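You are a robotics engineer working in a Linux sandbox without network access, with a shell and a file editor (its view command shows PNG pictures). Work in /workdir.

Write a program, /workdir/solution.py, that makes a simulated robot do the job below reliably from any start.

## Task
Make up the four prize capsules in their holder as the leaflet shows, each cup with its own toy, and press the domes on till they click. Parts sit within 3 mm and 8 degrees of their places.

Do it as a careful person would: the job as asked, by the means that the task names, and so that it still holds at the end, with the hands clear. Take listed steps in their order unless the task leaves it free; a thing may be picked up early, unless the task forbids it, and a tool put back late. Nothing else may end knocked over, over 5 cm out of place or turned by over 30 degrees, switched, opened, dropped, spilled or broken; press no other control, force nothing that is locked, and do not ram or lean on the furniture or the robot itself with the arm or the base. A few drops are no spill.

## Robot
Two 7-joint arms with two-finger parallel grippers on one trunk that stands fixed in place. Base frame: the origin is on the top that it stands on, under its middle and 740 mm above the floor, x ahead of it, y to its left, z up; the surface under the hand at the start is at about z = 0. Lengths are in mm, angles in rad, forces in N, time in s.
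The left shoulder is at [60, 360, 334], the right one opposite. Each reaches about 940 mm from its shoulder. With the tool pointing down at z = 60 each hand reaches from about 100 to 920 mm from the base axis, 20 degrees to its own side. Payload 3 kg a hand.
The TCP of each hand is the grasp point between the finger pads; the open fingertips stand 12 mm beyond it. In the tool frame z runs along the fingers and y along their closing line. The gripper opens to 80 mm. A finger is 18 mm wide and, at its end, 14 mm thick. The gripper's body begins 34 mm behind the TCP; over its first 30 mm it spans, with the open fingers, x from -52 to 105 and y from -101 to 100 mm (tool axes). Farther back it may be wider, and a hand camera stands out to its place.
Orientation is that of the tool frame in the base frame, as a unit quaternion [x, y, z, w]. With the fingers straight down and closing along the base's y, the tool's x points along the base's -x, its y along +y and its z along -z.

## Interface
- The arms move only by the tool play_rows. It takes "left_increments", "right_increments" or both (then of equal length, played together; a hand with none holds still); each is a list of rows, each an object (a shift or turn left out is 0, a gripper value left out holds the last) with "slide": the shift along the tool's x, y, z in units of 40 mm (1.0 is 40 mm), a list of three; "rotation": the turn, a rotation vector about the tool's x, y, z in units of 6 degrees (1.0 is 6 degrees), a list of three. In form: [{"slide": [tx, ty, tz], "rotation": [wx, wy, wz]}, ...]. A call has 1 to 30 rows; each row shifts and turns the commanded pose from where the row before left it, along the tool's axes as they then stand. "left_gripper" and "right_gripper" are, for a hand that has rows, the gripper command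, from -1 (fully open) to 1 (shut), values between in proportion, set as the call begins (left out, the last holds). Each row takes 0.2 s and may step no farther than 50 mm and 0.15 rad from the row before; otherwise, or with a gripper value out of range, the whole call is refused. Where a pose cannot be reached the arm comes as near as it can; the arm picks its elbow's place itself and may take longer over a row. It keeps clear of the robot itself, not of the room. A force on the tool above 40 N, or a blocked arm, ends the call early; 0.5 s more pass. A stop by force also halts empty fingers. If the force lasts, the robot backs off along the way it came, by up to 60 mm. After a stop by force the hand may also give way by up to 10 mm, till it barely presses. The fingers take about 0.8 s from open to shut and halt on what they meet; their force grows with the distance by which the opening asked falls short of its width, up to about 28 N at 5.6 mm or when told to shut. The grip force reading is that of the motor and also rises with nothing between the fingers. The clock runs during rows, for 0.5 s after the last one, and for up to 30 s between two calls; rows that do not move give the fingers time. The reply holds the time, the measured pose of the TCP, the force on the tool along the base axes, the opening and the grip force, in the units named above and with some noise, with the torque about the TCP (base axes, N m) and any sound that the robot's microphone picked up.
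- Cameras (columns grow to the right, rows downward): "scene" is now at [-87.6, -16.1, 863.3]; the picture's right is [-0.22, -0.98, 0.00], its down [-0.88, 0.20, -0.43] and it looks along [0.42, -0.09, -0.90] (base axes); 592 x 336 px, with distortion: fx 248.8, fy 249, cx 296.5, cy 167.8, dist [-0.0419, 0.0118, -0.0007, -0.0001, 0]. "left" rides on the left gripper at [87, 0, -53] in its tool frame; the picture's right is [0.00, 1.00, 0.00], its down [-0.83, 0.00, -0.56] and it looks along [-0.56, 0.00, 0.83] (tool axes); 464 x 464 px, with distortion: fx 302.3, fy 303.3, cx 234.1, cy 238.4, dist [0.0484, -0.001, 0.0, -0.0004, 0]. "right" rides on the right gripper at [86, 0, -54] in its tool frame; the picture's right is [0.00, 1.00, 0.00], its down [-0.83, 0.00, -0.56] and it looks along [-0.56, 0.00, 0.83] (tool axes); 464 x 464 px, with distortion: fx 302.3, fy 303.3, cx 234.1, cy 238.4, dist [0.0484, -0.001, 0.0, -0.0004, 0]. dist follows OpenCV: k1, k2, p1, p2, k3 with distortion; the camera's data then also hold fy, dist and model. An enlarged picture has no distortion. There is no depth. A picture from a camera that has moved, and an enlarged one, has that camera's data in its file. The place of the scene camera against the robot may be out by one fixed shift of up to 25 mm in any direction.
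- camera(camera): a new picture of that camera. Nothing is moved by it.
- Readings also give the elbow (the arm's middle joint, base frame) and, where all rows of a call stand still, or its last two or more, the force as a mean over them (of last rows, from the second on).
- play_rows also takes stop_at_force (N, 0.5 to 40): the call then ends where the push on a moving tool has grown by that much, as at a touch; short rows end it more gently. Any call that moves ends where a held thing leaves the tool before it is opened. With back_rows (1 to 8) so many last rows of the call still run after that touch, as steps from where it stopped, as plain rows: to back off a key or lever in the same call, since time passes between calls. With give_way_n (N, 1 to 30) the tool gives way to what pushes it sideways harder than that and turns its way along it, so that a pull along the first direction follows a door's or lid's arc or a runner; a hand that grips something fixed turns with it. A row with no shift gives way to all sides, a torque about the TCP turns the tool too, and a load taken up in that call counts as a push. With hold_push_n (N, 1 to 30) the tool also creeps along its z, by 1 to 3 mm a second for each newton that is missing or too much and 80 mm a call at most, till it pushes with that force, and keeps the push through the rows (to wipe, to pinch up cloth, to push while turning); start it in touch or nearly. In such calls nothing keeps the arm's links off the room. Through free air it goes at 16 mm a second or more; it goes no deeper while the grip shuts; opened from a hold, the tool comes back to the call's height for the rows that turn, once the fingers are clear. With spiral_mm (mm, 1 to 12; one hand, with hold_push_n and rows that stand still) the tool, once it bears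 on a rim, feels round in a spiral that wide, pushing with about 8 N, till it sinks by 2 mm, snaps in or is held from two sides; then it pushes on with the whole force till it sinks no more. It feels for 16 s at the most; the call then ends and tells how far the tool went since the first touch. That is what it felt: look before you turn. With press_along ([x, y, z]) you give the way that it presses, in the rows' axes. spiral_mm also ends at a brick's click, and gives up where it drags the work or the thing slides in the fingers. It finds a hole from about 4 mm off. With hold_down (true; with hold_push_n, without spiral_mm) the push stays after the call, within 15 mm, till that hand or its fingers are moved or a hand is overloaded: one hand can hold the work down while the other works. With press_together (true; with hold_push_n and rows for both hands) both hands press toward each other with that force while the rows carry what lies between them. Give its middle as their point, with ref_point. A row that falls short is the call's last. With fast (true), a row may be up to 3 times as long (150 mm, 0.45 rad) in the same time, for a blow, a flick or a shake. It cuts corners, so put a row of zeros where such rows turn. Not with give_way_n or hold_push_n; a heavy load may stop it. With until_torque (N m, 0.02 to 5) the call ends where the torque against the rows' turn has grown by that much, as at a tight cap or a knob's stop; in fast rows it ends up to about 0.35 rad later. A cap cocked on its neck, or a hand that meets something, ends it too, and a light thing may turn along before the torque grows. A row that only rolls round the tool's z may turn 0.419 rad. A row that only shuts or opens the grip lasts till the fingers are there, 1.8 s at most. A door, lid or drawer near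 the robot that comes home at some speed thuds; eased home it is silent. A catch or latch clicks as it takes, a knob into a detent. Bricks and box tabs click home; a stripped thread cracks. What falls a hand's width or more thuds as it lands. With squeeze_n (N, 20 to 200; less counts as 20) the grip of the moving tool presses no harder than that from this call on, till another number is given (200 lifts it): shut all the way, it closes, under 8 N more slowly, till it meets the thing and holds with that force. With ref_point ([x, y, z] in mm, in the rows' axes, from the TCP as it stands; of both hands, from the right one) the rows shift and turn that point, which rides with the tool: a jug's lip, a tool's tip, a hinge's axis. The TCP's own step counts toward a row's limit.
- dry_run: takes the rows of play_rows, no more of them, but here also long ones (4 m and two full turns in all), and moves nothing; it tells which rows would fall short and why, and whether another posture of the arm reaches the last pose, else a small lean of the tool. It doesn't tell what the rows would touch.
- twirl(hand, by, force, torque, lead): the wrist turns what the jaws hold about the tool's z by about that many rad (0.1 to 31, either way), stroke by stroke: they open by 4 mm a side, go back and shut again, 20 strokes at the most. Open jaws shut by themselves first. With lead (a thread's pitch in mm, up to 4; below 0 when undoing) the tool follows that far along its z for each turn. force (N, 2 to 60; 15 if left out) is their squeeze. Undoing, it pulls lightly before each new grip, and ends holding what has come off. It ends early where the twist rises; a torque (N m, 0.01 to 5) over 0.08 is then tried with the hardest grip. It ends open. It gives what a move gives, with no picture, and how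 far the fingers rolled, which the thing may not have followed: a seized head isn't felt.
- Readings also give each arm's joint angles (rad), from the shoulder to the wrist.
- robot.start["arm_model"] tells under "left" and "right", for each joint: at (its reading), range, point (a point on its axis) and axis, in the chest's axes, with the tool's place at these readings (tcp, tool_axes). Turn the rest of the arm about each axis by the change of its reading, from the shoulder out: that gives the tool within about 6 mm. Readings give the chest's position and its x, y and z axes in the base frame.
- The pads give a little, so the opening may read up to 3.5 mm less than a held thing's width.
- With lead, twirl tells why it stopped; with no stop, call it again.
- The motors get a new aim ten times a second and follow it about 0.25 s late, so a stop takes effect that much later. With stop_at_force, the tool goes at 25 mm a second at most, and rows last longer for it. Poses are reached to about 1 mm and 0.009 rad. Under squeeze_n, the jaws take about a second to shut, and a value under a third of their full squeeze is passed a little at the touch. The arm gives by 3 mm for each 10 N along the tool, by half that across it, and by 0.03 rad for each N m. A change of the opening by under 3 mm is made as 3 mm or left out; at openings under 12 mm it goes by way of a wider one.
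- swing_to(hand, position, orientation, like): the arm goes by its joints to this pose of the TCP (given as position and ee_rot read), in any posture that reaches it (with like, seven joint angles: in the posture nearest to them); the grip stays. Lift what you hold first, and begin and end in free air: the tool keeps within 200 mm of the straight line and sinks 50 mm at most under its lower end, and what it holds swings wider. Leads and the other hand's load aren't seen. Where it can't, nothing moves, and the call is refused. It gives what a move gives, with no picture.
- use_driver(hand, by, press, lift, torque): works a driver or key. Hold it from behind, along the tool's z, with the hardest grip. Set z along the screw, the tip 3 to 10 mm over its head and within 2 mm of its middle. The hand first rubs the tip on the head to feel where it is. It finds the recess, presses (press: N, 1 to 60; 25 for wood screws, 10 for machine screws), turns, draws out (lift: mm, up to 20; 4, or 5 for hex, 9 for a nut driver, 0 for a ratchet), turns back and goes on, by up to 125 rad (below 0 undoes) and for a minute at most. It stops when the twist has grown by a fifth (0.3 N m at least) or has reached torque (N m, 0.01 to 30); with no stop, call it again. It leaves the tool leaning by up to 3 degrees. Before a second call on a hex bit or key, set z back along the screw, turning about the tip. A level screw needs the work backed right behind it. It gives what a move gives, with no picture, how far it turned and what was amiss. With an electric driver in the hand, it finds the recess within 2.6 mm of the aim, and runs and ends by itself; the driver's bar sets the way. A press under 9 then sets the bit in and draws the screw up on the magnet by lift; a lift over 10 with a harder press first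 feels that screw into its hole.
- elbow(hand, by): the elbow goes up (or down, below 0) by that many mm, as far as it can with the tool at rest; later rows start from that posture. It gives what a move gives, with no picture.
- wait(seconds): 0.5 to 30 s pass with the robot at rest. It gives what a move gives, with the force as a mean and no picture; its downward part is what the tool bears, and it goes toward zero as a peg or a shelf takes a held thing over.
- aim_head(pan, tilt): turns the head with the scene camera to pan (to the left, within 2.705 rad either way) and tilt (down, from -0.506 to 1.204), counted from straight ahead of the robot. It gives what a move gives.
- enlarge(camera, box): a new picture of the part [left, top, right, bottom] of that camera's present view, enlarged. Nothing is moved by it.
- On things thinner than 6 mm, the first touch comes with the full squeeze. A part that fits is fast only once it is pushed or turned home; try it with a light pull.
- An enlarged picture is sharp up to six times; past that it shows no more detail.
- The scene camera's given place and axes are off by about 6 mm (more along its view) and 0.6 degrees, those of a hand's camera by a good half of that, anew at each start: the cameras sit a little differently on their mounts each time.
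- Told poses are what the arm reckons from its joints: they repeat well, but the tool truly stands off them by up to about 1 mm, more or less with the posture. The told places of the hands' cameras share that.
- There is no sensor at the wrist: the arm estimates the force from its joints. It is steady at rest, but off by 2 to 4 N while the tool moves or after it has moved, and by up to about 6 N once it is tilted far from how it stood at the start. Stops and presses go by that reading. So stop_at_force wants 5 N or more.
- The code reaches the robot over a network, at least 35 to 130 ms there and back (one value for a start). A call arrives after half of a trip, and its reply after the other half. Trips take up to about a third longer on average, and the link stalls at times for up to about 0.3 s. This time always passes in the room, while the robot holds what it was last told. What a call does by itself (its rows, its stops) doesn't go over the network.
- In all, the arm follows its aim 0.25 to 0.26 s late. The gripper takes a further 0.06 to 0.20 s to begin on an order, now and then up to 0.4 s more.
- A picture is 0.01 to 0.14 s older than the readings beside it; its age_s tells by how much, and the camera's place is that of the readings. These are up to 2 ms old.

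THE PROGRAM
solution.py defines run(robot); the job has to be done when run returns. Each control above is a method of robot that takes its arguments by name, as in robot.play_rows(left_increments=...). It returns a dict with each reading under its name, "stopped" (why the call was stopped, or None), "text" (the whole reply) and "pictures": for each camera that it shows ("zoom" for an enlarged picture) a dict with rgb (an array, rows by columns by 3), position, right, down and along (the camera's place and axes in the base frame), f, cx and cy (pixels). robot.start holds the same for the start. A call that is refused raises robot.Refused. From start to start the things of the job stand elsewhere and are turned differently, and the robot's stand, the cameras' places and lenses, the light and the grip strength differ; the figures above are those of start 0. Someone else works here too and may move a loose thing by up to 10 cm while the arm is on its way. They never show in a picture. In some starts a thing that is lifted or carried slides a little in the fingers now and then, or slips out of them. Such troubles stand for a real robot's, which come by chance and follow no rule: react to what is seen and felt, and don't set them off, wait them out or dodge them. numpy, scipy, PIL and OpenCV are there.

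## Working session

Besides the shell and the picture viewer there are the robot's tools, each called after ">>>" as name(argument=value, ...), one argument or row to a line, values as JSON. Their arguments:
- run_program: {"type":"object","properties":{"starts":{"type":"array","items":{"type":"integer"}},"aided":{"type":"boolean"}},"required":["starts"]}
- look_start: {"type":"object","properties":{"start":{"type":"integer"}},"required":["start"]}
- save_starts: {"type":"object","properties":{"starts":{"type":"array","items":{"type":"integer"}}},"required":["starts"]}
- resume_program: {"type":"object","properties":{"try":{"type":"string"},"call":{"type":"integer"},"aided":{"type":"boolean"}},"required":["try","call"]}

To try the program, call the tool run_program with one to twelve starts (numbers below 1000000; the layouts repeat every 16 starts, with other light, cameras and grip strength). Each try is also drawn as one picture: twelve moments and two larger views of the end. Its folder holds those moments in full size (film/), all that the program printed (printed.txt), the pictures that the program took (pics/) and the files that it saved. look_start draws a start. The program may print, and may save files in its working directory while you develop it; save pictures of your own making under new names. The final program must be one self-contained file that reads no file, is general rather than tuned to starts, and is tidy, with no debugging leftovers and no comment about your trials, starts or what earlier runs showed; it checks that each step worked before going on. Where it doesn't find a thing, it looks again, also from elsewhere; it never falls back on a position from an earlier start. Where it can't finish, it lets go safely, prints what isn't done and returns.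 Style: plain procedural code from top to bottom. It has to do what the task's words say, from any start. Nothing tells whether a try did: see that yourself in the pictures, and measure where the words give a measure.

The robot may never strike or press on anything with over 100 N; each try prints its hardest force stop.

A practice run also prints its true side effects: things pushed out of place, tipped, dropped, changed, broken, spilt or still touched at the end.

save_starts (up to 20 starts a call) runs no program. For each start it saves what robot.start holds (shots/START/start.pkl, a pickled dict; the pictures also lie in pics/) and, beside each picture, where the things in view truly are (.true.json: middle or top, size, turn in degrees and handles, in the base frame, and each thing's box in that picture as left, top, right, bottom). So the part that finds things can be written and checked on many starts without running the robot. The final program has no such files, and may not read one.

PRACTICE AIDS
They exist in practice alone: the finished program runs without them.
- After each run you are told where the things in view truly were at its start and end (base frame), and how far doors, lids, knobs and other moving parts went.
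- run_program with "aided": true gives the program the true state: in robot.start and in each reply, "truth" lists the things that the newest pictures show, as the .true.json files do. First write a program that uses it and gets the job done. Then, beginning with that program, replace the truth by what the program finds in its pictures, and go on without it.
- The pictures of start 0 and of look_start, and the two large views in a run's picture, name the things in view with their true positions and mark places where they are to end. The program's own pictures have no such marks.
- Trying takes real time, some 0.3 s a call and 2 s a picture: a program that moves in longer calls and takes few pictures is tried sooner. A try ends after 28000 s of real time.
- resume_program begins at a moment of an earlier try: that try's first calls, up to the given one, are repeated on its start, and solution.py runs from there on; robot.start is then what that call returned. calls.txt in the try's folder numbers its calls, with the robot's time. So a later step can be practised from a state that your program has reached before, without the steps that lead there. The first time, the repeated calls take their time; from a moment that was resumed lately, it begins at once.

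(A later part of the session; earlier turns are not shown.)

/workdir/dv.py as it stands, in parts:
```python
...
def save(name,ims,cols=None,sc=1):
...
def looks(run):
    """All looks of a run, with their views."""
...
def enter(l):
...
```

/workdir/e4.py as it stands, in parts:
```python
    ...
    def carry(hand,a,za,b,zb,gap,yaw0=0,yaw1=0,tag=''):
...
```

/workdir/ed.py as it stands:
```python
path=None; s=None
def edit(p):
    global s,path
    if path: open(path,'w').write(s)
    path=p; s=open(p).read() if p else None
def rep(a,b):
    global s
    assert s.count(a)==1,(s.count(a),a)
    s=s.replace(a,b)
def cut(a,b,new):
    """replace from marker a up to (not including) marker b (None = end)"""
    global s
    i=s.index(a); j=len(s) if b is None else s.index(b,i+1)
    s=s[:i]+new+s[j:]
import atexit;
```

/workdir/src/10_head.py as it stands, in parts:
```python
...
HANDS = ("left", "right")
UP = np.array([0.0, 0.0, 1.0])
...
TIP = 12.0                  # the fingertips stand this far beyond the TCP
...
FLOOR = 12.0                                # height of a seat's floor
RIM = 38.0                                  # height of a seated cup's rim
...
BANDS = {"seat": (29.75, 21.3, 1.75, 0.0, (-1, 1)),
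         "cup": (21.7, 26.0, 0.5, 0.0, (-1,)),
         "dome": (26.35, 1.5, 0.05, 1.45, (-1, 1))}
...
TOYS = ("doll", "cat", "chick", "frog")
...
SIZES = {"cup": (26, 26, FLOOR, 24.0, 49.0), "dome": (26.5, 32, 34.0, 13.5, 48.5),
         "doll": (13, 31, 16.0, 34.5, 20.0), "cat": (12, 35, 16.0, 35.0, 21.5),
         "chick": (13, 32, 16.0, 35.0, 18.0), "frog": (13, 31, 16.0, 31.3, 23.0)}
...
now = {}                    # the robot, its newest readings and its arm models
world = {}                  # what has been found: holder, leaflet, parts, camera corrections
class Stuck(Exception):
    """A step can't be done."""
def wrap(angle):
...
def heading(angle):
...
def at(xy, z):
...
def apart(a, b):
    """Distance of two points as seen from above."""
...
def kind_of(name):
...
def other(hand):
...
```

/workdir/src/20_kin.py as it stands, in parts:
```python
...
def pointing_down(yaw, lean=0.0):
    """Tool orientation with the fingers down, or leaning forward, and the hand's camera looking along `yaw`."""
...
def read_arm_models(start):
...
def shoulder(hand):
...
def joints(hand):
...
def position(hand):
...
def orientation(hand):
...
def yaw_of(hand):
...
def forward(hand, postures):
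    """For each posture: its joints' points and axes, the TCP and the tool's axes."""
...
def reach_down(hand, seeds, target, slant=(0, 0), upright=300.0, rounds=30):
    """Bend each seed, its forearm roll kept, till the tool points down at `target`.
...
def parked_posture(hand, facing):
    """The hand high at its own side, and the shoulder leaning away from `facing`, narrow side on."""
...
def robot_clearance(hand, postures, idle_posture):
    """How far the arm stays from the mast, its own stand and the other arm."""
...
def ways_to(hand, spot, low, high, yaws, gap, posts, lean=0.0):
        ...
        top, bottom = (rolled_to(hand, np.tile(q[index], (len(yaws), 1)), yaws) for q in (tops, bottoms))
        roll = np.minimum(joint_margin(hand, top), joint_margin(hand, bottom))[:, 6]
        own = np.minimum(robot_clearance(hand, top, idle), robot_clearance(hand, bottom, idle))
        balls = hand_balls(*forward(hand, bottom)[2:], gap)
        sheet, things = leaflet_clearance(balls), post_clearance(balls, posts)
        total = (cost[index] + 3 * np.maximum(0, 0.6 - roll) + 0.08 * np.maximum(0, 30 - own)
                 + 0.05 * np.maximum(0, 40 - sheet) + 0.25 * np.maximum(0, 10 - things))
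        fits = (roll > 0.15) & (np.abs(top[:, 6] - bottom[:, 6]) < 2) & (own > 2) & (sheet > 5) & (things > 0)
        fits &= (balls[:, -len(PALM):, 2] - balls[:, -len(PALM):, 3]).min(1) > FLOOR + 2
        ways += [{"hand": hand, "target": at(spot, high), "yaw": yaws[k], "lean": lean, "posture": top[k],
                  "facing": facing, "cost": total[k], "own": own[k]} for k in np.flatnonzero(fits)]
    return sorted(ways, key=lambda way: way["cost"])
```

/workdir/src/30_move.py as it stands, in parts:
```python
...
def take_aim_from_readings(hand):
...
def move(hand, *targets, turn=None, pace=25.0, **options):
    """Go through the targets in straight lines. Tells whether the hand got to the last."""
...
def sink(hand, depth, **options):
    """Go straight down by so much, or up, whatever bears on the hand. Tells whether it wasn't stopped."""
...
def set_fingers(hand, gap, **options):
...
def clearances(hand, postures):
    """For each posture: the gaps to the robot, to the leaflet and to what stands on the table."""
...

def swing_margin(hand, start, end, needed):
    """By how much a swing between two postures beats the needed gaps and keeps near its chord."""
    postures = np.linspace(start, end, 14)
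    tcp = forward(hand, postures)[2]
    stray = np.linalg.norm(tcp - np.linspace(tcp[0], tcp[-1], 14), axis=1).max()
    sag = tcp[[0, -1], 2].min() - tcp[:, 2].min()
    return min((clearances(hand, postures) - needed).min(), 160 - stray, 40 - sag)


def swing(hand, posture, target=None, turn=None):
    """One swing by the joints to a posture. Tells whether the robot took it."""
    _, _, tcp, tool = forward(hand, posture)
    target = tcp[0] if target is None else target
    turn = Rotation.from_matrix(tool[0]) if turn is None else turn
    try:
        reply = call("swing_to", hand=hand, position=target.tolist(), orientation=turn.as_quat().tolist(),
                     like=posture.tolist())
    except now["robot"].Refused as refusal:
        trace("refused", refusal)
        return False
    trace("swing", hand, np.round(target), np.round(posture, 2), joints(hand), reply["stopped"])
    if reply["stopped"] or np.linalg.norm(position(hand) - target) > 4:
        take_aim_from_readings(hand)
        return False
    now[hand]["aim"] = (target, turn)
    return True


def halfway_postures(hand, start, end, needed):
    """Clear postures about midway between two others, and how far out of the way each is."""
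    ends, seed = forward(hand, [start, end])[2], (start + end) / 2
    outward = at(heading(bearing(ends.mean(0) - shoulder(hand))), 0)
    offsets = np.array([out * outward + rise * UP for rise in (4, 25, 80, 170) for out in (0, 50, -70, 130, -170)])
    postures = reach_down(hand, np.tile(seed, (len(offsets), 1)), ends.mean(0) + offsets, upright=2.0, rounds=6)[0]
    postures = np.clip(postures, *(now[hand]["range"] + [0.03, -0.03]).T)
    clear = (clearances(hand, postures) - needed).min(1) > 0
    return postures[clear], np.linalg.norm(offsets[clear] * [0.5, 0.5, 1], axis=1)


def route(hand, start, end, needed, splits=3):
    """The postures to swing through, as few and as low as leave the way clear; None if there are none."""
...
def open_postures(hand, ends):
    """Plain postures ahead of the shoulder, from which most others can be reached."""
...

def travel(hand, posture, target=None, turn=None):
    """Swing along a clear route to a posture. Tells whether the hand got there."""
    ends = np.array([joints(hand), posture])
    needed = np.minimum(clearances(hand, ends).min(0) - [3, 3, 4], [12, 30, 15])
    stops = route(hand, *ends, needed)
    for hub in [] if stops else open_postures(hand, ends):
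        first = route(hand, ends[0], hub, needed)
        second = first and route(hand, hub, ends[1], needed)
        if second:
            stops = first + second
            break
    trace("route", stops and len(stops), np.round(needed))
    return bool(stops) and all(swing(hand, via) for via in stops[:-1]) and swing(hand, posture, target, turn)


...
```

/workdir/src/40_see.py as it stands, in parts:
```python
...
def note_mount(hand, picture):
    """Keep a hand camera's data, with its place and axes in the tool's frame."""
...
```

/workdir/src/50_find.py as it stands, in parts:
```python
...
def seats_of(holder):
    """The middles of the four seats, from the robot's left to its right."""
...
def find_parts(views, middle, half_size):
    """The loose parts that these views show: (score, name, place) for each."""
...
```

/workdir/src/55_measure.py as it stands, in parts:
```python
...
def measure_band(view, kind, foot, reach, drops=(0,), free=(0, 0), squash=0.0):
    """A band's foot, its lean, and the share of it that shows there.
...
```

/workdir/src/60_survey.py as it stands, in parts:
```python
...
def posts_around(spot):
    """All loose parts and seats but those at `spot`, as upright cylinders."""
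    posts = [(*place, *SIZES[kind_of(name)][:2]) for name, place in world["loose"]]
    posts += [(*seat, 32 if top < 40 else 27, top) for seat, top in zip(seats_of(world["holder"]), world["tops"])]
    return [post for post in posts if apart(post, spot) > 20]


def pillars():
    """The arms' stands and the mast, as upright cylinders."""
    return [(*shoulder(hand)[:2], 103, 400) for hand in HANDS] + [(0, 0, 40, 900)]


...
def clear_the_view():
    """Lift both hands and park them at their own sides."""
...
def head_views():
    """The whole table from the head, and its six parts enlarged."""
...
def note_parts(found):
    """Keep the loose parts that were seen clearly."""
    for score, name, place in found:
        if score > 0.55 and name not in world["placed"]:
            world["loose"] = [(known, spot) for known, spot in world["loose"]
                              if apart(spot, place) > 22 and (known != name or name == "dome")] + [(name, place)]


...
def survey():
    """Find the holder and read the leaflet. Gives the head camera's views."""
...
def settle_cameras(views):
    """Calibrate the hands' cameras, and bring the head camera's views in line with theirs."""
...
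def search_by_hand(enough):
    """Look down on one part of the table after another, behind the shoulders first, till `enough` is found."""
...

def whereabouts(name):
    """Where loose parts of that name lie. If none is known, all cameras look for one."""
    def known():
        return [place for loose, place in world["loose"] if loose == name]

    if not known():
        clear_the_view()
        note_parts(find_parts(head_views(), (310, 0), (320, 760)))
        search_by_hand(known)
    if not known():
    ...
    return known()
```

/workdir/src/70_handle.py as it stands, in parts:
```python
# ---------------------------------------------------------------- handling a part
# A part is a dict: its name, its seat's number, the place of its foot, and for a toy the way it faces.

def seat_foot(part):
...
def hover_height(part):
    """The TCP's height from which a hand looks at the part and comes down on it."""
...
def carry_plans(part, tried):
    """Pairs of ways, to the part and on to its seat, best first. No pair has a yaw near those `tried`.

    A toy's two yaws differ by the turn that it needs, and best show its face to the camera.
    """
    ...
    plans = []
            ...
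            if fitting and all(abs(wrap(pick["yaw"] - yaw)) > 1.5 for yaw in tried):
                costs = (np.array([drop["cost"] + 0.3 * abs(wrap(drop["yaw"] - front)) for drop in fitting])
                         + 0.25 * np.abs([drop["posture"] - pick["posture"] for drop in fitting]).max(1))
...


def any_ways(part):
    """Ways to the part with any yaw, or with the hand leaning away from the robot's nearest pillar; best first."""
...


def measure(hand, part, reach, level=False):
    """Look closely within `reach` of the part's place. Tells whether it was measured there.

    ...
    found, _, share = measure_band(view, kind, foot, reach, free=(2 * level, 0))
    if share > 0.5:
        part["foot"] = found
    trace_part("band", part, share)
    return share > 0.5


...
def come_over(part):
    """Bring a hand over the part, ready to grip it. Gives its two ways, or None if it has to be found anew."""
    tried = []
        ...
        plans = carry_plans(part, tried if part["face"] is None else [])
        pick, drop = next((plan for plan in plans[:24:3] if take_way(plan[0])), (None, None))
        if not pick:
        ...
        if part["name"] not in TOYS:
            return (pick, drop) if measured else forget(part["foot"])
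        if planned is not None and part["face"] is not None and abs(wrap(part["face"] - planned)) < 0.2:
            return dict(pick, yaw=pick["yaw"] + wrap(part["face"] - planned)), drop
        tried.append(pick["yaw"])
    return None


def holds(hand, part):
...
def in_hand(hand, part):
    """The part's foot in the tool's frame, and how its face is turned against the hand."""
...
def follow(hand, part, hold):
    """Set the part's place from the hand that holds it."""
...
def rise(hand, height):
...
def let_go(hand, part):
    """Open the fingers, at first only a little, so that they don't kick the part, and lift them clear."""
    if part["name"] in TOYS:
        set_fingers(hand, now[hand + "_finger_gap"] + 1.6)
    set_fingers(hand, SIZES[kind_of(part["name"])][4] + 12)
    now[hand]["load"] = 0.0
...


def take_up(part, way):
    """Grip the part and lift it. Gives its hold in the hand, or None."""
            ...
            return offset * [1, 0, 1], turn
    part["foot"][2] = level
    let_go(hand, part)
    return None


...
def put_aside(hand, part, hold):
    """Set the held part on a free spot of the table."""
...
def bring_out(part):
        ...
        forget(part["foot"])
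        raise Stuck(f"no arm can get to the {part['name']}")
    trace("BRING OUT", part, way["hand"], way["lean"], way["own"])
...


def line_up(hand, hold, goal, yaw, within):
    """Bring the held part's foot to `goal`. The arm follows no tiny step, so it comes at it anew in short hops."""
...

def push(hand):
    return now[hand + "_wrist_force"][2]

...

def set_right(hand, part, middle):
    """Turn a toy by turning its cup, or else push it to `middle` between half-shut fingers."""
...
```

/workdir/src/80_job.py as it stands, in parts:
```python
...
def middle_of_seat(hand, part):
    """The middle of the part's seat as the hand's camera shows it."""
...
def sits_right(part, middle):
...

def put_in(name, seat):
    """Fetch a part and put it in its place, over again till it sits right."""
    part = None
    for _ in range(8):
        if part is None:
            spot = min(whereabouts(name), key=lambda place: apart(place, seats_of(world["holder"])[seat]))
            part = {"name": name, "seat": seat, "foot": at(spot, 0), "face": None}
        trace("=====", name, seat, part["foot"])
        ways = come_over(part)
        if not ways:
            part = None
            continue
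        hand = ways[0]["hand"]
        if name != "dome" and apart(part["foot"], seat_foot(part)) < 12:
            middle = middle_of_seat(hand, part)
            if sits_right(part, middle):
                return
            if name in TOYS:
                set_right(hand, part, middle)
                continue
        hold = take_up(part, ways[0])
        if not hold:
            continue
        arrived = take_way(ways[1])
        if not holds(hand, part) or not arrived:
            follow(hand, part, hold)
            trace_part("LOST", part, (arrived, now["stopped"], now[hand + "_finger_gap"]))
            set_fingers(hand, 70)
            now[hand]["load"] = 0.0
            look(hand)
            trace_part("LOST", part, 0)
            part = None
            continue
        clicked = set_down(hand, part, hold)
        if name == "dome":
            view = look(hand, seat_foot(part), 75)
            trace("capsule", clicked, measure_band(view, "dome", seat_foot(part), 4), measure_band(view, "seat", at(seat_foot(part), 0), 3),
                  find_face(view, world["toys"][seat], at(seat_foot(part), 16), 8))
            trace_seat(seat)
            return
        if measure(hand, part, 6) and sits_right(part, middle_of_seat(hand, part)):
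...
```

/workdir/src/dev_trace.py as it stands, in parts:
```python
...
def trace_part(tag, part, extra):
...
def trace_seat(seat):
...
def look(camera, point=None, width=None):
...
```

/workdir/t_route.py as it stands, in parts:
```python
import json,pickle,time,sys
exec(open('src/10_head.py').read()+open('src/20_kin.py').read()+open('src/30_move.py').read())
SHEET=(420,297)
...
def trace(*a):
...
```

```bash
cd /workdir && grep -v "line up" runs/034*/trace.txt | cut -c1-290; cat runs/034*/printed.txt | tail -5
```

```text
[409] restored 408.6 408.7 set_down {'name': 'dome', 'seat': 0, 'foot': array([340.98,  90.12,  54.  ]), 'face': None}
[436] TRIAL mis [ 0.3 -0.5] z 38.7 52.0 toy: z52 meas [-0.3  0.4] 34.9 [-0.1 -0.3] 0.79 80.5/1z52 80.2/3z51 80.1/6z51 after 34.9 [-0.1 -0.3] toy at [0. 1.]
[463] TRIAL mis [-0.1 -0.2] z 39.0 52.2 toy: z52 meas [-0.7 -0.3] 35.0 [-0.1 -0.3] 0.78 80.5/0z52 80.3/2z51 80.1/5z51 after 35.0 [-0.1 -0.3] toy at [0. 1.]
[490] TRIAL mis [ 0.  -0.1] z 38.9 52.2 toy: z52 meas [-0.9  0.3] 35.0 [-0.1 -0.3] 0.76 80.5/2z51 80.3/4z51 80.2/6z51 after 35.0 [-0.1 -0.3] toy at [ 0. -0.]
[518] TRIAL mis [0.1 0.9] z 38.4 52.2 toy: z52 meas [ 0.2 -0.1] 35.1 [-0.1 -0.2] 0.76 80.8/2z52 80.3/4z51 80.2/7z51 after 35.0 [-0.1 -0.2] toy at [0. 1.]
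[545] TRIAL mis [ 0.2 -0.2] z 38.7 52.2 toy: z52 meas [-0.7  0.1] 35.1 [-0.1 -0.3] 0.76 80.4/0z52 80.1/2z51 79.9/5z51 after 35.0 [ 0.  -0.2] toy at [0. 1.]
[572] TRIAL mis [-0.2 -0.5] z 38.8 52.2 toy: z52 meas [-0.7  0.5] 35.0 [-0.1 -0.3] 0.78 80.2/1z51 80.1/3z51 80.0/6z51 after 34.9 [-0.1 -0.4] toy at [0. 1.]
[600] TRIAL mis [ 0.9 -0.5] z 38.8 52.2 toy: z52 meas [-1.1 -0.1] 34.9 [-0.1 -0.2] 0.83 80.5/0z51 80.3/2z51 80.2/5z51 after 34.9 [-0.1 -0.4] toy at [0. 1.]
[627] TRIAL mis [ 0.8 -0.5] z 38.1 52.2 toy: ('rel', [-2, 0, 1]) z52 meas [-0.8 -0.3] 34.9 [-0.1 -0.4] 0.78 80.4/0z51 80.2/2z51 80.1/4z51 after 34.9 [-0.1 -0.4] toy at [-2.  1.]
[655] TRIAL mis [ 0.3 -0.6] z 39.1 52.0 toy: z52 meas [-0.  -0.7] 35.3 [-0.1 -0.3] 0.75 80.5/0z52 80.3/2z51 80.2/5z51 after 35.1 [-0.1 -0.3] toy at [-3. -0.]
[682] TRIAL mis [0.3 0.8] z 38.5 52.0 toy: z52 meas [-1.2  0. ] 34.9 [-0.1 -0.4] 0.77 80.5/1z52 80.2/4z51 80.0/7z51 after 34.9 [-0.1 -0.4] toy at [-2.  1.]
[709] TRIAL mis [0.6 0.4] z 39.3 52.0 toy: z52 meas [-1.   0.1] 35.0 [-0.1 -0.4] 0.75 80.4/0z51 80.3/2z51 80.1/3z51 after 35.1 [-0.1 -0.3] toy at [-3.  1.]
[736] TRIAL mis [ 0.2 -0.3] z 38.9 52.0 toy: z52 meas [-1.4  0.2] 35.1 [-0.1 -0.3] 0.78 80.6/0z52 80.2/3z51 79.8/6z51 after 34.8 [-0.1 -0.3] toy at [-2.  2.]
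[764] TRIAL mis [-0.3  0.2] z 39.4 52.0 toy: z52 meas [-0.8  0. ] 35.0 [-0.1 -0.4] 0.76 80.5/0z51 80.3/2z51 80.2/4z51 after 34.9 [-0.1 -0.3] toy at [-2.  1.]
[791] TRIAL mis [-0.5 -0.4] z 39.1 52.0 toy: z52 meas [-0.6 -0.2] 34.9 [-0.1 -0.3] 0.78 80.6/1z51 80.4/3z51 80.2/6z51 after 34.8 [-0.1 -0.3] toy at [-3.  1.]
[819] TRIAL mis [0.  0.2] z 38.8 52.0 toy: z52 meas [-0.6  0.2] 35.0 [-0.1 -0.3] 0.77 80.3/1z51 80.2/4z51 80.1/6z51 after 35.1 [-0.1 -0.3] toy at [-3.  1.]
[846] TRIAL mis [ 0.8 -0.4] z 38.7 52.0 toy: z52 meas [-1.3  0.3] 34.8 [-0.1 -0.3] 0.78 81.2/0z52 80.2/0z51 80.0/4z51 after 34.8 [-0.1 -0.3] toy at [-3.  2.]
```

```bash
cd /workdir && cat > t_thru.py <<'E'
from dv import *
ims=[]
L=looks("runs/034_start14")
ls=[l for l in L if l['by']=='run']
ims.append(enter(ls[0])['rgb'])
for r in ("runs/026_start0","runs/027_start14"):
    for l in looks(r):
        if l['by']=='put_in' and l['width']==75: ims.append(enter(l)['rgb'])
save('tmp.png',ims,4,0.75)
E
python3 t_thru.py
```

```text
(no output)
```

View /workdir/tmp.png

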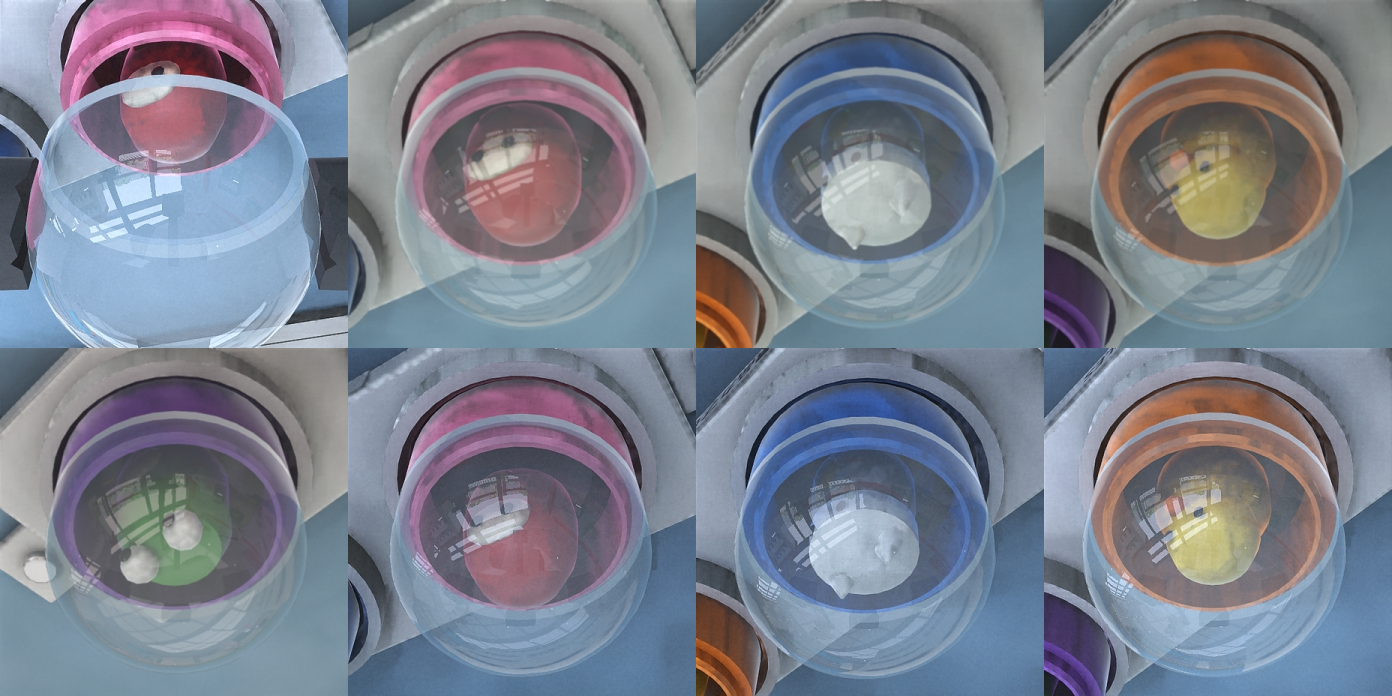

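```bash
cd /workdir
python3 - <<'E'
from ed import *
edit('src/20_kin.py')
rep("""min(1) > FLOOR + 2""","""min(1) > 4""")
edit('src/30_move.py')
cut("def swing_margin","def swing(",'''def swing_margin(hand, start, end, needed):
    """By how much a swing between two postures beats the needed gaps, keeps near its chord and keeps a load upright."""
    postures = np.linspace(start, end, 14)
    _, _, tcp, tool = forward(hand, postures)
    stray = np.linalg.norm(tcp - np.linspace(tcp[0], tcp[-1], 14), axis=1).max()
    sag = tcp[[0, -1], 2].min() - tcp[:, 2].min()
    tilt = np.linalg.norm(tool[:, :2, 2], axis=1).max() * bool(now[hand]["load"])
    return min((clearances(hand, postures) - needed).min(), 160 - stray, 40 - sag, 200 * (0.13 - tilt))


''')
rep('''    postures = reach_down(hand, np.tile(seed, (len(offsets), 1)), ends.mean(0) + offsets, upright=2.0, rounds=6)[0]
''','''    postures = reach_down(hand, np.tile(seed, (len(offsets), 1)), ends.mean(0) + offsets,
                          upright=300 if now[hand]["load"] else 2, rounds=8)[0]
''')
cut("def travel(",None,'''def find_route(hand, start, end):
    """A route between two postures, direct or else by way of a plain posture; None if there is none."""
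    needed = np.minimum(clearances(hand, [start, end]).min(0) - [3, 3, 4], [12, 30, 15])
    stops = route(hand, start, end, needed)
    for hub in [] if stops else open_postures(hand, [start, end]):
        first = route(hand, start, hub, needed)
        second = first and route(hand, hub, end, needed)
        if second:
            return first + second
    return stops


def travel(hand, posture, target=None, turn=None):
    """Swing along a clear route to a posture. Tells whether the hand got there."""
    stops = find_route(hand, joints(hand), posture)
    trace("route", stops and len(stops))
    return bool(stops) and all(swing(hand, via) for via in stops[:-1]) and swing(hand, posture, target, turn)


def park(hand, facing):
    posture = parked_posture(hand, facing)
    return np.abs(joints(hand) - posture).max() < 0.25 or travel(hand, posture)


def take_way(way):
    """Get the other arm out of the way, and bring the hand to the way's target in its posture."""
    hand = way["hand"]
    idle = joints(other(hand))
    in_the_way = position(other(hand))[2] < 300 or robot_clearance(hand, way["posture"], idle)[0] < min(60, way["own"])
    return ((not in_the_way or park(other(hand), way["facing"]))
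            and travel(hand, way["posture"], way["target"], pointing_down(way["yaw"], way["lean"])))
''')
edit('src/60_survey.py')
rep('''    return [post for post in posts if apart(post, spot) > 20]
''','''    plate = [(*xy, 38, FLOOR + 2) for xy in np.linspace(*seats_of(world["holder"])[[0, 3]] * 1.3 - 0.3 * world["holder"][:2], 9)]
    return [post for post in posts if apart(post, spot) > 20] + plate
''')
rep('''"""All loose parts and seats but those at `spot`, as upright cylinders."""''','''"""The holder's plate, and all loose parts and seats but those at `spot`, as upright cylinders."""''')
edit(None)
E
cat t_map.py | head -40; cat t_route.py | head -30
```

```text
from dv import *
read_arm_models(pickle.load(open('shots/0/start.pkl','rb')))
for h,run in (('left','018'),('right','020')):
  D=pickle.load(open(f'runs/{run}_start0/probe.pkl','rb'))
  Q=np.array([d['after'] if d['ok'] else d['q'] for d in D]); ok=np.array([d['ok'] for d in D])
  c=robot_clearance(h,Q,D[0]['idle']); print(np.sort(c[ok])[:20].round(),np.sort(c[~ok]).round())
for c,z in (((194,-335),35),((69,217),24),((93,215),31),((193,-434),13.5),((93,-17),13.5),((1,129),34),((60,-230),34),((185,360),34)):
    c=np.array(c,float); ob=min([shoulder(h)[:2] for h in HANDS]+[np.zeros(2)],key=lambda o:apart(o,c)-(103 if o.any() else 35)); t=time.time()
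    for lean in (0,.15,.3,.42,.54):
        W=[w for h in HANDS for dy in (0,-.35,.35) for w in ways_to(h,c,z+9*np.sin(lean),z+46,np.array([bearing(ob-c)+dy]),69,[],lean)]
        print(c,lean,len(W),[(w['hand'],round(w['own']),round(w['cost'],1)) for w in sorted(W,key=lambda w:w['cost'])[:3]])
    print(time.time()-t)
import json,pickle,time,sys
exec(open('src/10_head.py').read()+open('src/20_kin.py').read()+open('src/30_move.py').read())
SHEET=(420,297)
np.set_printoptions(precision=2,suppress=True,linewidth=160)
log=[]
def trace(*a):
    if a[0]=='route': log.append(a[1])
def swing(hand,posture,target=None,yaw=None):
    now[hand+'_joint angles']=posture; now[hand+'_position']=forward(hand,posture)[2][0]; log.append(f"z{now[hand+'_position'][2]:.0f}"); return True
def skyline(): return SKY
Y=np.radians(np.arange(-180,180,15))
for i in map(int,sys.argv[1:]):
    s=pickle.load(open(f'shots/{i}/start.pkl','rb')); now.update(s); read_arm_models(s)
    T=json.load(open(f'shots/{i}/pics/000_scene.true.json'))['things']
    l=[t for t in T if t['name']=='capsule leaflet'][0]; a=np.radians(l['yaw']); ac=at(heading(a),0); back=at(heading(a+np.pi/2),0)
    world['leaflet']=(at(l['centre'],0)-96*back,ac,back*0.45+UP*0.893)
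    seats=[np.array([340,l['centre'][1]-20+d]) for d in (120,40,-40,-120)]
    for h in HANDS: swing(h,parked_posture(h,-0.38*np.sign(shoulder(h)[1])))
    P=[t for t in T if 'leaflet' not in t['name']]
    for kind,low,gap,top,seatlow in (('cup',24,68,38,36),('toy',33,42,52,50),('dome',13.5,68,67,47)):
      SKY=[[0,0,1e4,36]]+[[*q,36,top] for q in seats]
      for k,t in enumerate([t for t in P if kind in t['name']]):
        t0=time.time(); log.clear()
        posts=[[*u['centre'][:2],u['size'][0]/2,u['size'][2]] for u in P if u is not t]
        spot=np.array(t['centre'][:2])
        W=sorted(sum([ways_to(h,spot,low,low+46,Y,gap,posts) for h in HANDS],[]),key=lambda w:w['cost'])
        ok=False
        for w in W[:3]:
            try:
                if take_way(w): ok=True; break
```

```bash
cd /workdir && python3 - <<'E'
from ed import *
edit('src/60_survey.py')
cut("    plate = [","def pillars",'''    plate = [(*(world["holder"][:2] + along * heading(world["holder"][2] + np.pi / 2)), 38, FLOOR + 2)
             for along in range(-160, 161, 40)]
    return [post for post in posts if apart(post, spot) > 20] + plate


''')
cut("def whereabouts",None,'''def look_over_table():
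    """Bring the list of loose parts up to date with the head camera."""
    clear_the_view()
    note_parts(find_parts(head_views(), (310, 0), (320, 760)))


def whereabouts(name):
    """Where loose parts of that name lie. If none is known, all cameras look for one."""
    def known():
        return [place for loose, place in world["loose"] if loose == name]

    if not known():
        look_over_table()
        search_by_hand(known)
    if not known():
        raise Stuck("it can't be found")
    return known()
''')
edit('src/70_handle.py')
rep("# A part is a dict: its name, its seat's number, the place of its foot, and for a toy the way it faces.",
    "# A part is a dict: its name, its seat's number, the place of its foot, for a toy the way it faces,\n# and the yaws at which a grip has failed.")
rep('''"""Pairs of ways, to the part and on to its seat, best first. No pair has a yaw near those `tried`.

    A toy's two yaws differ''','''"""Plans, best first: a way to the part, not near a yaw in `tried`, and the ways on to its seat.

    A toy's two yaws differ''')
cut("                costs = (np.array([drop","def any_ways",'''                changes = np.abs([drop["posture"] - pick["posture"] for drop in fitting])
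                costs = (np.array([drop["cost"] + 0.3 * abs(wrap(drop["yaw"] - front)) for drop in fitting])
                         + 0.25 * changes.max(1) + 0.4 * changes[:, 4])
                cost = (pick["cost"] + costs.min() + 0.25 * np.abs(pick["posture"] - joints(hand)).max()
                        + 0.5 * (position(other(hand))[2] < 300)
                        + (part["face"] is not None) * (0.8 * min(aside, 1) + 2.5 * (aside > 0.9))
                        + 3 * sum(abs(wrap(pick["yaw"] - yaw)) < 0.5 for yaw in part["failed"]))
                plans.append((cost, pick, [fitting[index] for index in costs.argsort()]))
    return [plan[1:] for plan in sorted(plans, key=lambda plan: plan[0])]


''')
rep('''    if share > 0.5:
        part["foot"] = found
    trace_part("band", part, share)
    return share > 0.5
''','''    clear = share > (0.5 if level else 0.3)
    if clear:
        part["foot"] = found
    trace_part("band", part, share)
    return clear
''')
rep('''Gives its two ways, or None if it has to be found anew."""''','''Gives the plan, or None if it has to be found anew."""''')
rep("pick, drop = next((plan for plan","pick, drops = next((plan for plan")
rep("return (pick, drop) if measured","return (pick, drops) if measured")
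rep("""wrap(part["face"] - planned)), drop
""","""wrap(part["face"] - planned)), drops
""")
rep('''    if part["name"] in TOYS:
        set_fingers(hand, now[hand + "_finger_gap"] + 1.6)
''','''    set_fingers(hand, now[hand + "_finger_gap"] + (1.6 if part["name"] in TOYS else 2.5))
''')
rep('''    part["foot"][2] = level
    let_go(hand, part)
    return None
''','''    trace("NOTE grip failed", part["name"], there, now[hand + "_finger_gap"], position(hand) - point)
    part["foot"][2] = level
    part["failed"].append(yaw)
    let_go(hand, part)
    return None
''')
rep('''raise Stuck(f"no arm can get to the {part['name']}")''','''raise Stuck("no arm can get to it")''')
cut("def push(hand)","def set_right",'''def carry(hand, part, drops):
    """Bring the held part over its seat. Tells whether it got there in the hand."""
    return any(holds(hand, part) and take_way(drop) for drop in drops[:15:3]) and holds(hand, part)


def measure_held(hand, part, hold):
    """The part's hold as the hand's camera shows it now."""
    kind = kind_of(part["name"])
    follow(hand, part, hold)
    before = dict(part)
    if kind in TOYS:
        measure(hand, part, 5)
        trace("held", orientation(hand).inv().apply(part["foot"] - before["foot"]), before["face"] and np.degrees(wrap(part["face"] - before["face"])))
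    else:
        view = look(hand, part["foot"] + BANDS[kind][1] * UP, 70)
        squash = max(0.01, ({"cup": 50.6, "dome": 51.5}[kind] - now[hand + "_finger_gap"]) / 2)
        found, lean, share = measure_band(view, kind, part["foot"], 4, free=(3, 0.1), squash=squash)
        trace("held (3, 0.1)", squash, orientation(hand).inv().apply(found - part["foot"]), lean * [57, 57, 1], share)
        if share > 0.4:
            part["foot"] = found
    trace_part("over", part, 0)
    return in_hand(hand, part)


def set_down(hand, part, hold):
    """From over its seat, put the held part in its place and let go.

    A dome is let go just over the cup's rim: pushed on in the grip, it would jolt the cup and shift the toy.
    """
    kind, goal, yaw = kind_of(part["name"]), seat_foot(part), yaw_of(hand)
    if kind == "dome":
        line_up(hand, hold, at(goal, RIM + 16), yaw, 5)
    follow(hand, part, hold)
    view = look(hand, (at(goal, 25) + part["foot"] + 15 * UP) / 2, 110)
    below, level = ("seat", 0) if kind == "cup" else ("cup", FLOOR)
    under, _, share = measure_band(view, below, at(goal, level), 4, free=(3 * (kind == "dome"), 0))
    trace("under", under - at(goal, level), share)
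    under = under if share > 0.3 else at(goal, level)
    hold = measure_held(hand, part, hold)
    if hold[1] is not None:
        yaw = world["holder"][2] + np.pi - hold[1]
    ready = 25.0 if kind == "cup" else RIM + 4
    if line_up(hand, hold, at(under, ready), yaw, 0.35 if kind == "dome" else 0.6):
        depth = {"cup": ready - FLOOR - 0.3, "dome": ready - under[2] - SIZES["cup"][1] - 1.3}.get(
            kind, now[hand]["aim"][0][2] - RIM - TIP - 1.5)
        sink(hand, depth, pace=5, stop_at_force=8)
    follow(hand, part, hold)
    trace("down", part["foot"] - under, now["stopped"], now[hand + "_finger_gap"])
    part["foot"][2] = goal[2]
    world["tops"][part["seat"]] = goal[2] + SIZES[kind][1]
    let_go(hand, part)


def dome_on_seat(hand, part):
    """Measure a dome on its cup. Gives how far it leans, or None if it isn't there."""
    foot = at(part["foot"], SIZES["dome"][2] + 1.5)
    found, lean, share = measure_band(look(hand, foot, 76), "dome", foot, 7, free=(3, 0.1))
    trace("dome on seat", found - seat_foot(part), lean * 57, share)
    if share < 0.3:
        return None
    part["foot"] = found
    return np.linalg.norm(lean[:2])


def press_home(hand, part):
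    """Press a dome that lies level on its cup with shut fingers, a little harder each time. Tells whether it went home."""
    move(hand, part["foot"] + 53 * UP, pace=12)
    lean = dome_on_seat(hand, part)
    if lean is None or lean > 0.03 or part["foot"][2] > RIM - 1.4:
        trace("NOTE cocked")
        return False
    loose, clicks = part["foot"], now["clicks"]
    set_fingers(hand, 0)
    going = move(hand, loose + (SIZES["dome"][1] + TIP + 3) * UP, pace=5, stop_at_force=10)
    unloaded = now[hand + "_wrist_force"][2]
    for _ in range(10):
        if not going or now["clicks"] > clicks or now[hand + "_wrist_force"][2] - unloaded > 31:
            break
        going = sink(hand, 1.5)
        trace("press", position(hand) - loose, now[hand + "_wrist_force"] - [0, 0, unloaded], now["clicks"] - clicks)
    sink(hand, now[hand]["aim"][0][2] - loose[2] - 53, pace=4)
    set_fingers(hand, 70)
    seen = dome_on_seat(hand, part) is not None
    rise(hand, hover_height(part))
    trace("capsule", now["clicks"] > clicks, part["foot"] - loose)
    trace_seat(part["seat"])
    return now["clicks"] > clicks or (seen and part["foot"][2] < loose[2] - 0.9)


''')
edit('src/80_job.py')
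cut("def put_in",None,'''def put_in(name, seat):
    """Fetch a part and put it in its place, over again till it sits right."""
    part, failed = None, []
    for _ in range(10):
        if part is None:
            spot = min(whereabouts(name), key=lambda place: apart(place, seats_of(world["holder"])[seat]))
            part = {"name": name, "seat": seat, "foot": at(spot, 0), "face": None, "failed": failed}
        trace("=====", name, seat, part["foot"])
        plan = come_over(part)
        if not plan:
            part = None
            continue
        hand = plan[0]["hand"]
        if name != "dome" and apart(part["foot"], seat_foot(part)) < 12:
            middle = middle_of_seat(hand, part)
            if sits_right(part, middle):
                return
            if name in TOYS:
                set_right(hand, part, middle)
                continue
        hold = take_up(part, plan[0])
        if not hold:
            look_over_table()
        elif carry(hand, part, plan[1]):
            set_down(hand, part, hold)
            if press_home(hand, part) if name == "dome" else measure(hand, part, 6) and sits_right(part, middle_of_seat(hand, part)):
                return
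        else:
            follow(hand, part, hold)
            trace_part("LOST", part, (now["stopped"], now[hand + "_finger_gap"]))
            failed.append(plan[0]["yaw"])
            put_aside(hand, part, hold)
            look(hand)
            trace_part("LOST", part, 0)
            part = None
    raise Stuck("it doesn't get into its place")


def make_up_capsules():
    """All cups, then all toys, then all domes. A part that is stuck is tried again after the others."""
    wanted, reasons = [[cup, toy, "dome"] for cup, toy in zip(world["cups"], world["toys"])], {}
    for count in (3, 3, 2, 2, 1, 1, 3, 2, 1):
        for seat, names in enumerate(wanted):
            if len(names) == count:
                try:
                    put_in(names[0], seat)
                    world["placed"].append(names.pop(0))
                except Stuck as reason:
                    trace("NOTE stuck", names[0], reason)
                    reasons[seat] = reason
    for seat, names in enumerate(wanted):
        if names:
            print(f"Not done: capsule {seat + 1} from the left lacks its {', '.join(names)}. The {names[0]}: {reasons[seat]}.")


def run(robot):
    now.update(robot.start, robot=robot, clicks=0)
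    world.update(loose=[], placed=[], tops=[BANDS["seat"][1]] * 4)
    read_arm_models(robot.start)
    for hand in HANDS:
        take_aim_from_readings(hand)
        note_mount(hand, robot.start["pictures"][hand])
        rise(hand, 390)
    try:
        clear_the_view()
        views = survey()
        settle_cameras(views)
        note_parts(find_parts(views, (310, 0), (320, 760)))
        search_by_hand(lambda: len(world["loose"]) >= 12)
        trace("loose", world["loose"])
        make_up_capsules()
    except Stuck as reason:
        print(f"Nothing is done: {reason}.")
    clear_the_view()
''')
edit('src/60_survey.py')
rep('''if score > 0.55 and name not in world["placed"]:''','''if score > 0.55 and (name == "dome" or name not in world["placed"]):''')
edit(None)
E
cat > t_reach.py <<'E'
from dv import *
import dv
dv.trace=lambda *a:None
from multiprocessing import Pool
def one(i):
    out=[]
    s=pickle.load(open(f'shots/{i}/start.pkl','rb')); now.update(s); read_arm_models(s)
    T=json.load(open(f'shots/{i}/pics/000_scene.true.json'))['things']
    l=[t for t in T if t['name']=='capsule leaflet'][0]; a=np.radians(l['yaw']); ac=at(heading(a),0); back=at(heading(a+np.pi/2),0)
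    world['leaflet']=(at(l['centre'],0)-96*back,ac,back*0.45+UP*0.893)
    world['holder']=np.array([335,l['centre'][1]-20,0.])
    P=[t for t in T if 'leaflet' not in t['name']]
    nm=lambda t:t['name'].replace('capsule ','').replace('toy ','').replace('clear ','')
    world['loose']=[(nm(t),np.array(t['centre'][:2])) for t in P]
    for k,t in enumerate(P):
        name=nm(t); seat=k//2 if k<8 else k-8
        world['tops']=[{'cup':38,'dome':66}.get(kind_of(name),51)]*4
        for h in HANDS: q=parked_posture(h,-0.38*np.sign(shoulder(h)[1])); now[h+'_joint angles']=q; now[h+'_position']=forward(h,q)[2][0]; now[h]['load']=0
        part=dict(name=name,seat=seat%4,foot=at(t['centre'],0),face=np.radians(t['yaw']-90) if name in TOYS else None,failed=[])
        plans=carry_plans(part,[])
        if not plans:
            W=any_ways(part); out.append(f"{i} {name} {t['centre']} no plan; any {len(W)} {W and W[0]['lean']}"); continue
        pick,drops=plans[0]; h=pick['hand']; now[other(h)+'_joint angles']=parked_posture(other(h),drops[0]['facing']); now[h]['load']=SIZES[kind_of(name)][3]
        t0=time.time(); r=[]
        for d in drops[:15:3]:
            r.append(find_route(h,pick['posture'],d['posture']))
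            if r[-1]: break
        if len(r)>1 or not r[0] or len(r[0])>2: out.append(f"{i} {name} {t['centre']} routes {[x and len(x) for x in r]} {time.time()-t0:.1f}s {pick['posture']} {drops[0]['posture']}")
    return out
with Pool(2) as p:
    for o in p.imap(one,range(16)):
        if o: print('\n'.join(o))
E
OMP_NUM_THREADS=1 python3 t_reach.py
```

```text
0 cat [306.0, 258.0, 18.0] routes [3] 0.4s [ 1.19  0.69  0.    1.74  0.    0.71 -0.57] [0.98 0.29 0.   2.41 0.   0.45 0.98]
0 dome [216.0, -342.0, 16.0] no plan; any 50 0.42
0 dome [82.0, -117.0, 16.0] routes [3] 0.4s [ 0.32  0.81  1.09  2.35 -1.2   0.76 -0.83] [0.95 0.26 0.   2.48 0.   0.4  0.17]
0 dome [193.0, -434.0, 16.0] no plan; any 36 0.3
1 frog [405.0, -182.0, 15.0] routes [3] 0.3s [1.   0.64 0.   1.85 0.   0.66 0.76] [1.17 0.79 0.   1.52 0.   0.83 1.17]
1 dome [284.0, -431.0, 16.0] routes [None, None, None, None, None] 26.0s [-0.73  0.25  0.62  2.74  2.5  -0.25  0.5 ] [ 0.69  0.03 -0.    2.86  0.    0.25  1.47]
2 dome [262.0, -409.0, 16.0] routes [None, None, None, None, None] 25.9s [-0.64  0.2   0.62  2.82  2.5  -0.19  0.61] [1.   0.34 0.   2.35 0.   0.45 0.22]
2 dome [448.0, -25.0, 16.0] routes [3] 0.3s [ 0.78  0.48 -0.    2.22  0.    0.45 -1.57] [ 1.02  0.36 -0.    2.31  0.    0.47  0.23]
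3 chick [282.0, -512.0, 16.0] routes [5] 1.2s [ 1.47  1.37 -1.41  2.98  1.7   1.34  0.88] [0.75 0.05 0.   2.79 0.   0.3  0.76]
3 frog [93.0, 215.0, 15.0] no plan; any 59 0.3
3 dome [447.0, -353.0, 16.0] routes [4] 0.6s [0.02 0.2  0.   2.75 0.   0.19 1.07] [0.99 0.31 0.   2.39 0.   0.44 0.2 ]
3 dome [273.0, -200.0, 16.0] no plan; any 0 []
3 dome [447.0, -255.0, 16.0] routes [4] 0.6s [ 1.01  0.91 -0.    1.4   0.    0.83  1.27] [ 1.03  0.38 -0.    2.27  0.    0.49  0.25]
4 cat [269.0, -25.0, 18.0] routes [3] 0.3s [1.07 0.22 0.   2.6  0.   0.33 1.49] [1.06 0.43 0.   2.16 0.   0.55 0.28]
4 purple cup [175.0, 261.0, 13.0] no plan; any 66 0.42
4 frog [239.0, -208.0, 15.0] routes [3] 0.3s [ 0.65  0.65  0.61  2.01 -0.6   0.66 -3.02] [ 1.17  0.79 -0.    1.52  0.    0.83  1.43]
4 dome [438.0, -273.0, 16.0] routes [4] 0.4s [ 1.03  0.94 -0.    1.34  0.    0.86 -1.59] [0.98 0.31 0.   2.4  0.   0.43 0.2 ]
4 dome [173.0, -101.0, 16.0] routes [3] 0.3s [1.33 0.34 0.   2.47 0.   0.33 0.02] [1.06 0.44 0.   2.16 0.   0.54 0.28]
5 chick [194.0, -335.0, 16.0] no plan; any 6 0.42
5 dome [433.0, -486.0, 16.0] routes [3] 0.4s [-0.33  0.21 -0.    2.73  0.    0.21  0.98] [0.81 0.12 0.   2.72 0.   0.3  0.03]
6 pink cup [377.0, 467.0, 13.0] routes [3] 0.4s [-0.32  0.07 -0.    2.91  0.    0.16 -1.11] [ 2.04  0.34 -1.41  2.95  1.2   0.36 -1.33]
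6 dome [434.0, -230.0, 16.0] routes [4] 0.6s [ 0.33  0.21 -0.    2.72  0.    0.21  0.86] [ 1.05  0.42 -0.    2.2   0.    0.52  0.27]
6 dome [115.0, -72.0, 16.0] routes [3] 0.4s [ 0.18  0.71  1.09  2.49 -1.2   0.67 -0.88] [ 0.86  0.15 -0.    2.66  0.    0.33  0.07]
7 pink cup [283.0, 445.0, 13.0] routes [None, None, None, None, None] 26.4s [ 0.22  0.25 -0.78  2.73 -2.5  -0.29 -1.16] [0.83 0.19 0.   2.7  0.   0.26 0.04]
7 frog [90.0, -152.0, 15.0] routes [4] 0.5s [ 0.3   0.91  1.16  2.25 -1.2   0.89 -1.82] [1.1  0.52 0.   2.01 0.   0.61 1.1 ]
7 dome [284.0, -253.0, 16.0] routes [4] 0.5s [1.22 0.7  0.   1.79 0.   0.65 1.48] [0.94 0.25 0.   2.5  0.   0.39 0.16]
7 dome [259.0, -104.0, 16.0] no plan; any 0 []
9 doll [87.0, 92.0, 16.0] routes [4] 0.6s [ 0.17  0.79  1.21  2.44 -1.2   0.79 -1.04] [ 0.97  0.27 -0.    2.44  0.    0.43  0.45]
9 cat [140.0, 227.0, 18.0] no plan; any 80 0.3
9 chick [273.0, -109.0, 16.0] routes [3] 0.3s [ 1.14  0.36 -0.    2.34  0.    0.44  1.39] [ 1.05  0.4  -0.    2.22  0.    0.53  0.52]
9 dome [311.0, -425.0, 16.0] routes [None, None, None, None, None] 25.0s [ 0.18  0.3  -0.61  2.66 -2.5  -0.29 -1.03] [ 0.86  0.16 -0.    2.65  0.    0.33  0.08]
9 dome [434.0, -104.0, 16.0] routes [3] 0.3s [ 0.6   0.31 -0.    2.54  0.    0.3  -1.76] [ 0.72  0.05 -0.    2.83  0.    0.27 -0.06]
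10 blue cup [320.0, 425.0, 13.0] routes [None, None, None, None, None] 26.8s [-0.8   0.31  0.73  2.63  2.5  -0.34  0.51] [ 0.9   0.25 -0.    2.58  0.    0.31  0.12]
10 dome [267.0, -167.0, 16.0] no plan; any 0 []
11 orange cup [44.0, 148.0, 13.0] routes [None, None, None, None, None] 19.2s [ 2.28  0.2  -0.85  2.81 -2.5  -0.25 -0.5 ] [ 1.04  0.43 -0.    2.24  0.    0.46 -0.01]
11 dome [404.0, -189.0, 16.0] no plan; any 22 0.15
11 dome [117.0, -177.0, 16.0] routes [3] 0.3s [ 1.47  0.46 -0.    2.24  0.    0.44  0.16] [ 1.1   0.54 -0.    1.98  0.    0.62  0.32]
12 doll [253.0, -387.0, 16.0] routes [None, None] 9.6s [ 0.65  0.13 -0.96  2.84 -2.7  -0.25 -1.19] [ 0.73  0.03 -0.    2.82  0.    0.29  0.73]
12 chick [264.0, -124.0, 16.0] routes [3] 0.3s [ 1.17  0.38 -0.    2.3   0.    0.46  1.42] [ 1.16  0.73 -0.    1.63  0.    0.79  1.16]
12 purple cup [110.0, 47.0, 13.0] routes [3] 0.3s [ 1.41  0.04 -0.    2.97  0.    0.14 -0.94] [ 1.2   1.02 -0.    1.15  0.    0.97  0.42]
12 dome [160.0, -190.0, 16.0] routes [4] 0.5s [ 1.39  0.5  -0.    2.17  0.    0.47 -0.18] [ 1.16  0.74 -0.    1.62  0.    0.78  0.38]
13 chick [408.0, 150.0, 16.0] routes [3] 0.4s [ 0.97  0.57 -0.    1.95  0.    0.61  1.51] [ 0.97  0.26 -0.    2.45  0.    0.43  0.97]
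13 purple cup [246.0, 430.0, 13.0] routes [None, None, None, None, None] 29.6s [-0.83  0.15  0.64  2.82  2.7  -0.21  0.23] [0.97 0.33 0.   2.43 0.   0.38 0.19]
14 orange cup [69.0, 217.0, 13.0] no plan; any 29 0.3
14 dome [275.0, -467.0, 16.0] routes [None, None, None, None, None] 27.9s [-0.89  0.26  0.62  2.72  2.5  -0.25  0.34] [0.95 0.26 0.   2.48 0.   0.4  0.17]
15 purple cup [189.0, 278.0, 13.0] no plan; any 62 0.42
15 frog [438.0, 238.0, 15.0] routes [3] 0.3s [ 1.01  0.81  0.    1.53  0.    0.8  -2.71] [ 0.7   0.03  0.    2.85  0.    0.27 -0.08]
15 dome [248.0, -392.0, 16.0] routes [None, None, None, None, None] 23.2s [ 0.09  0.17 -0.43  2.84 -2.7  -0.16 -0.78] [ 0.7   0.04  0.    2.84  0.    0.26 -0.08]
```

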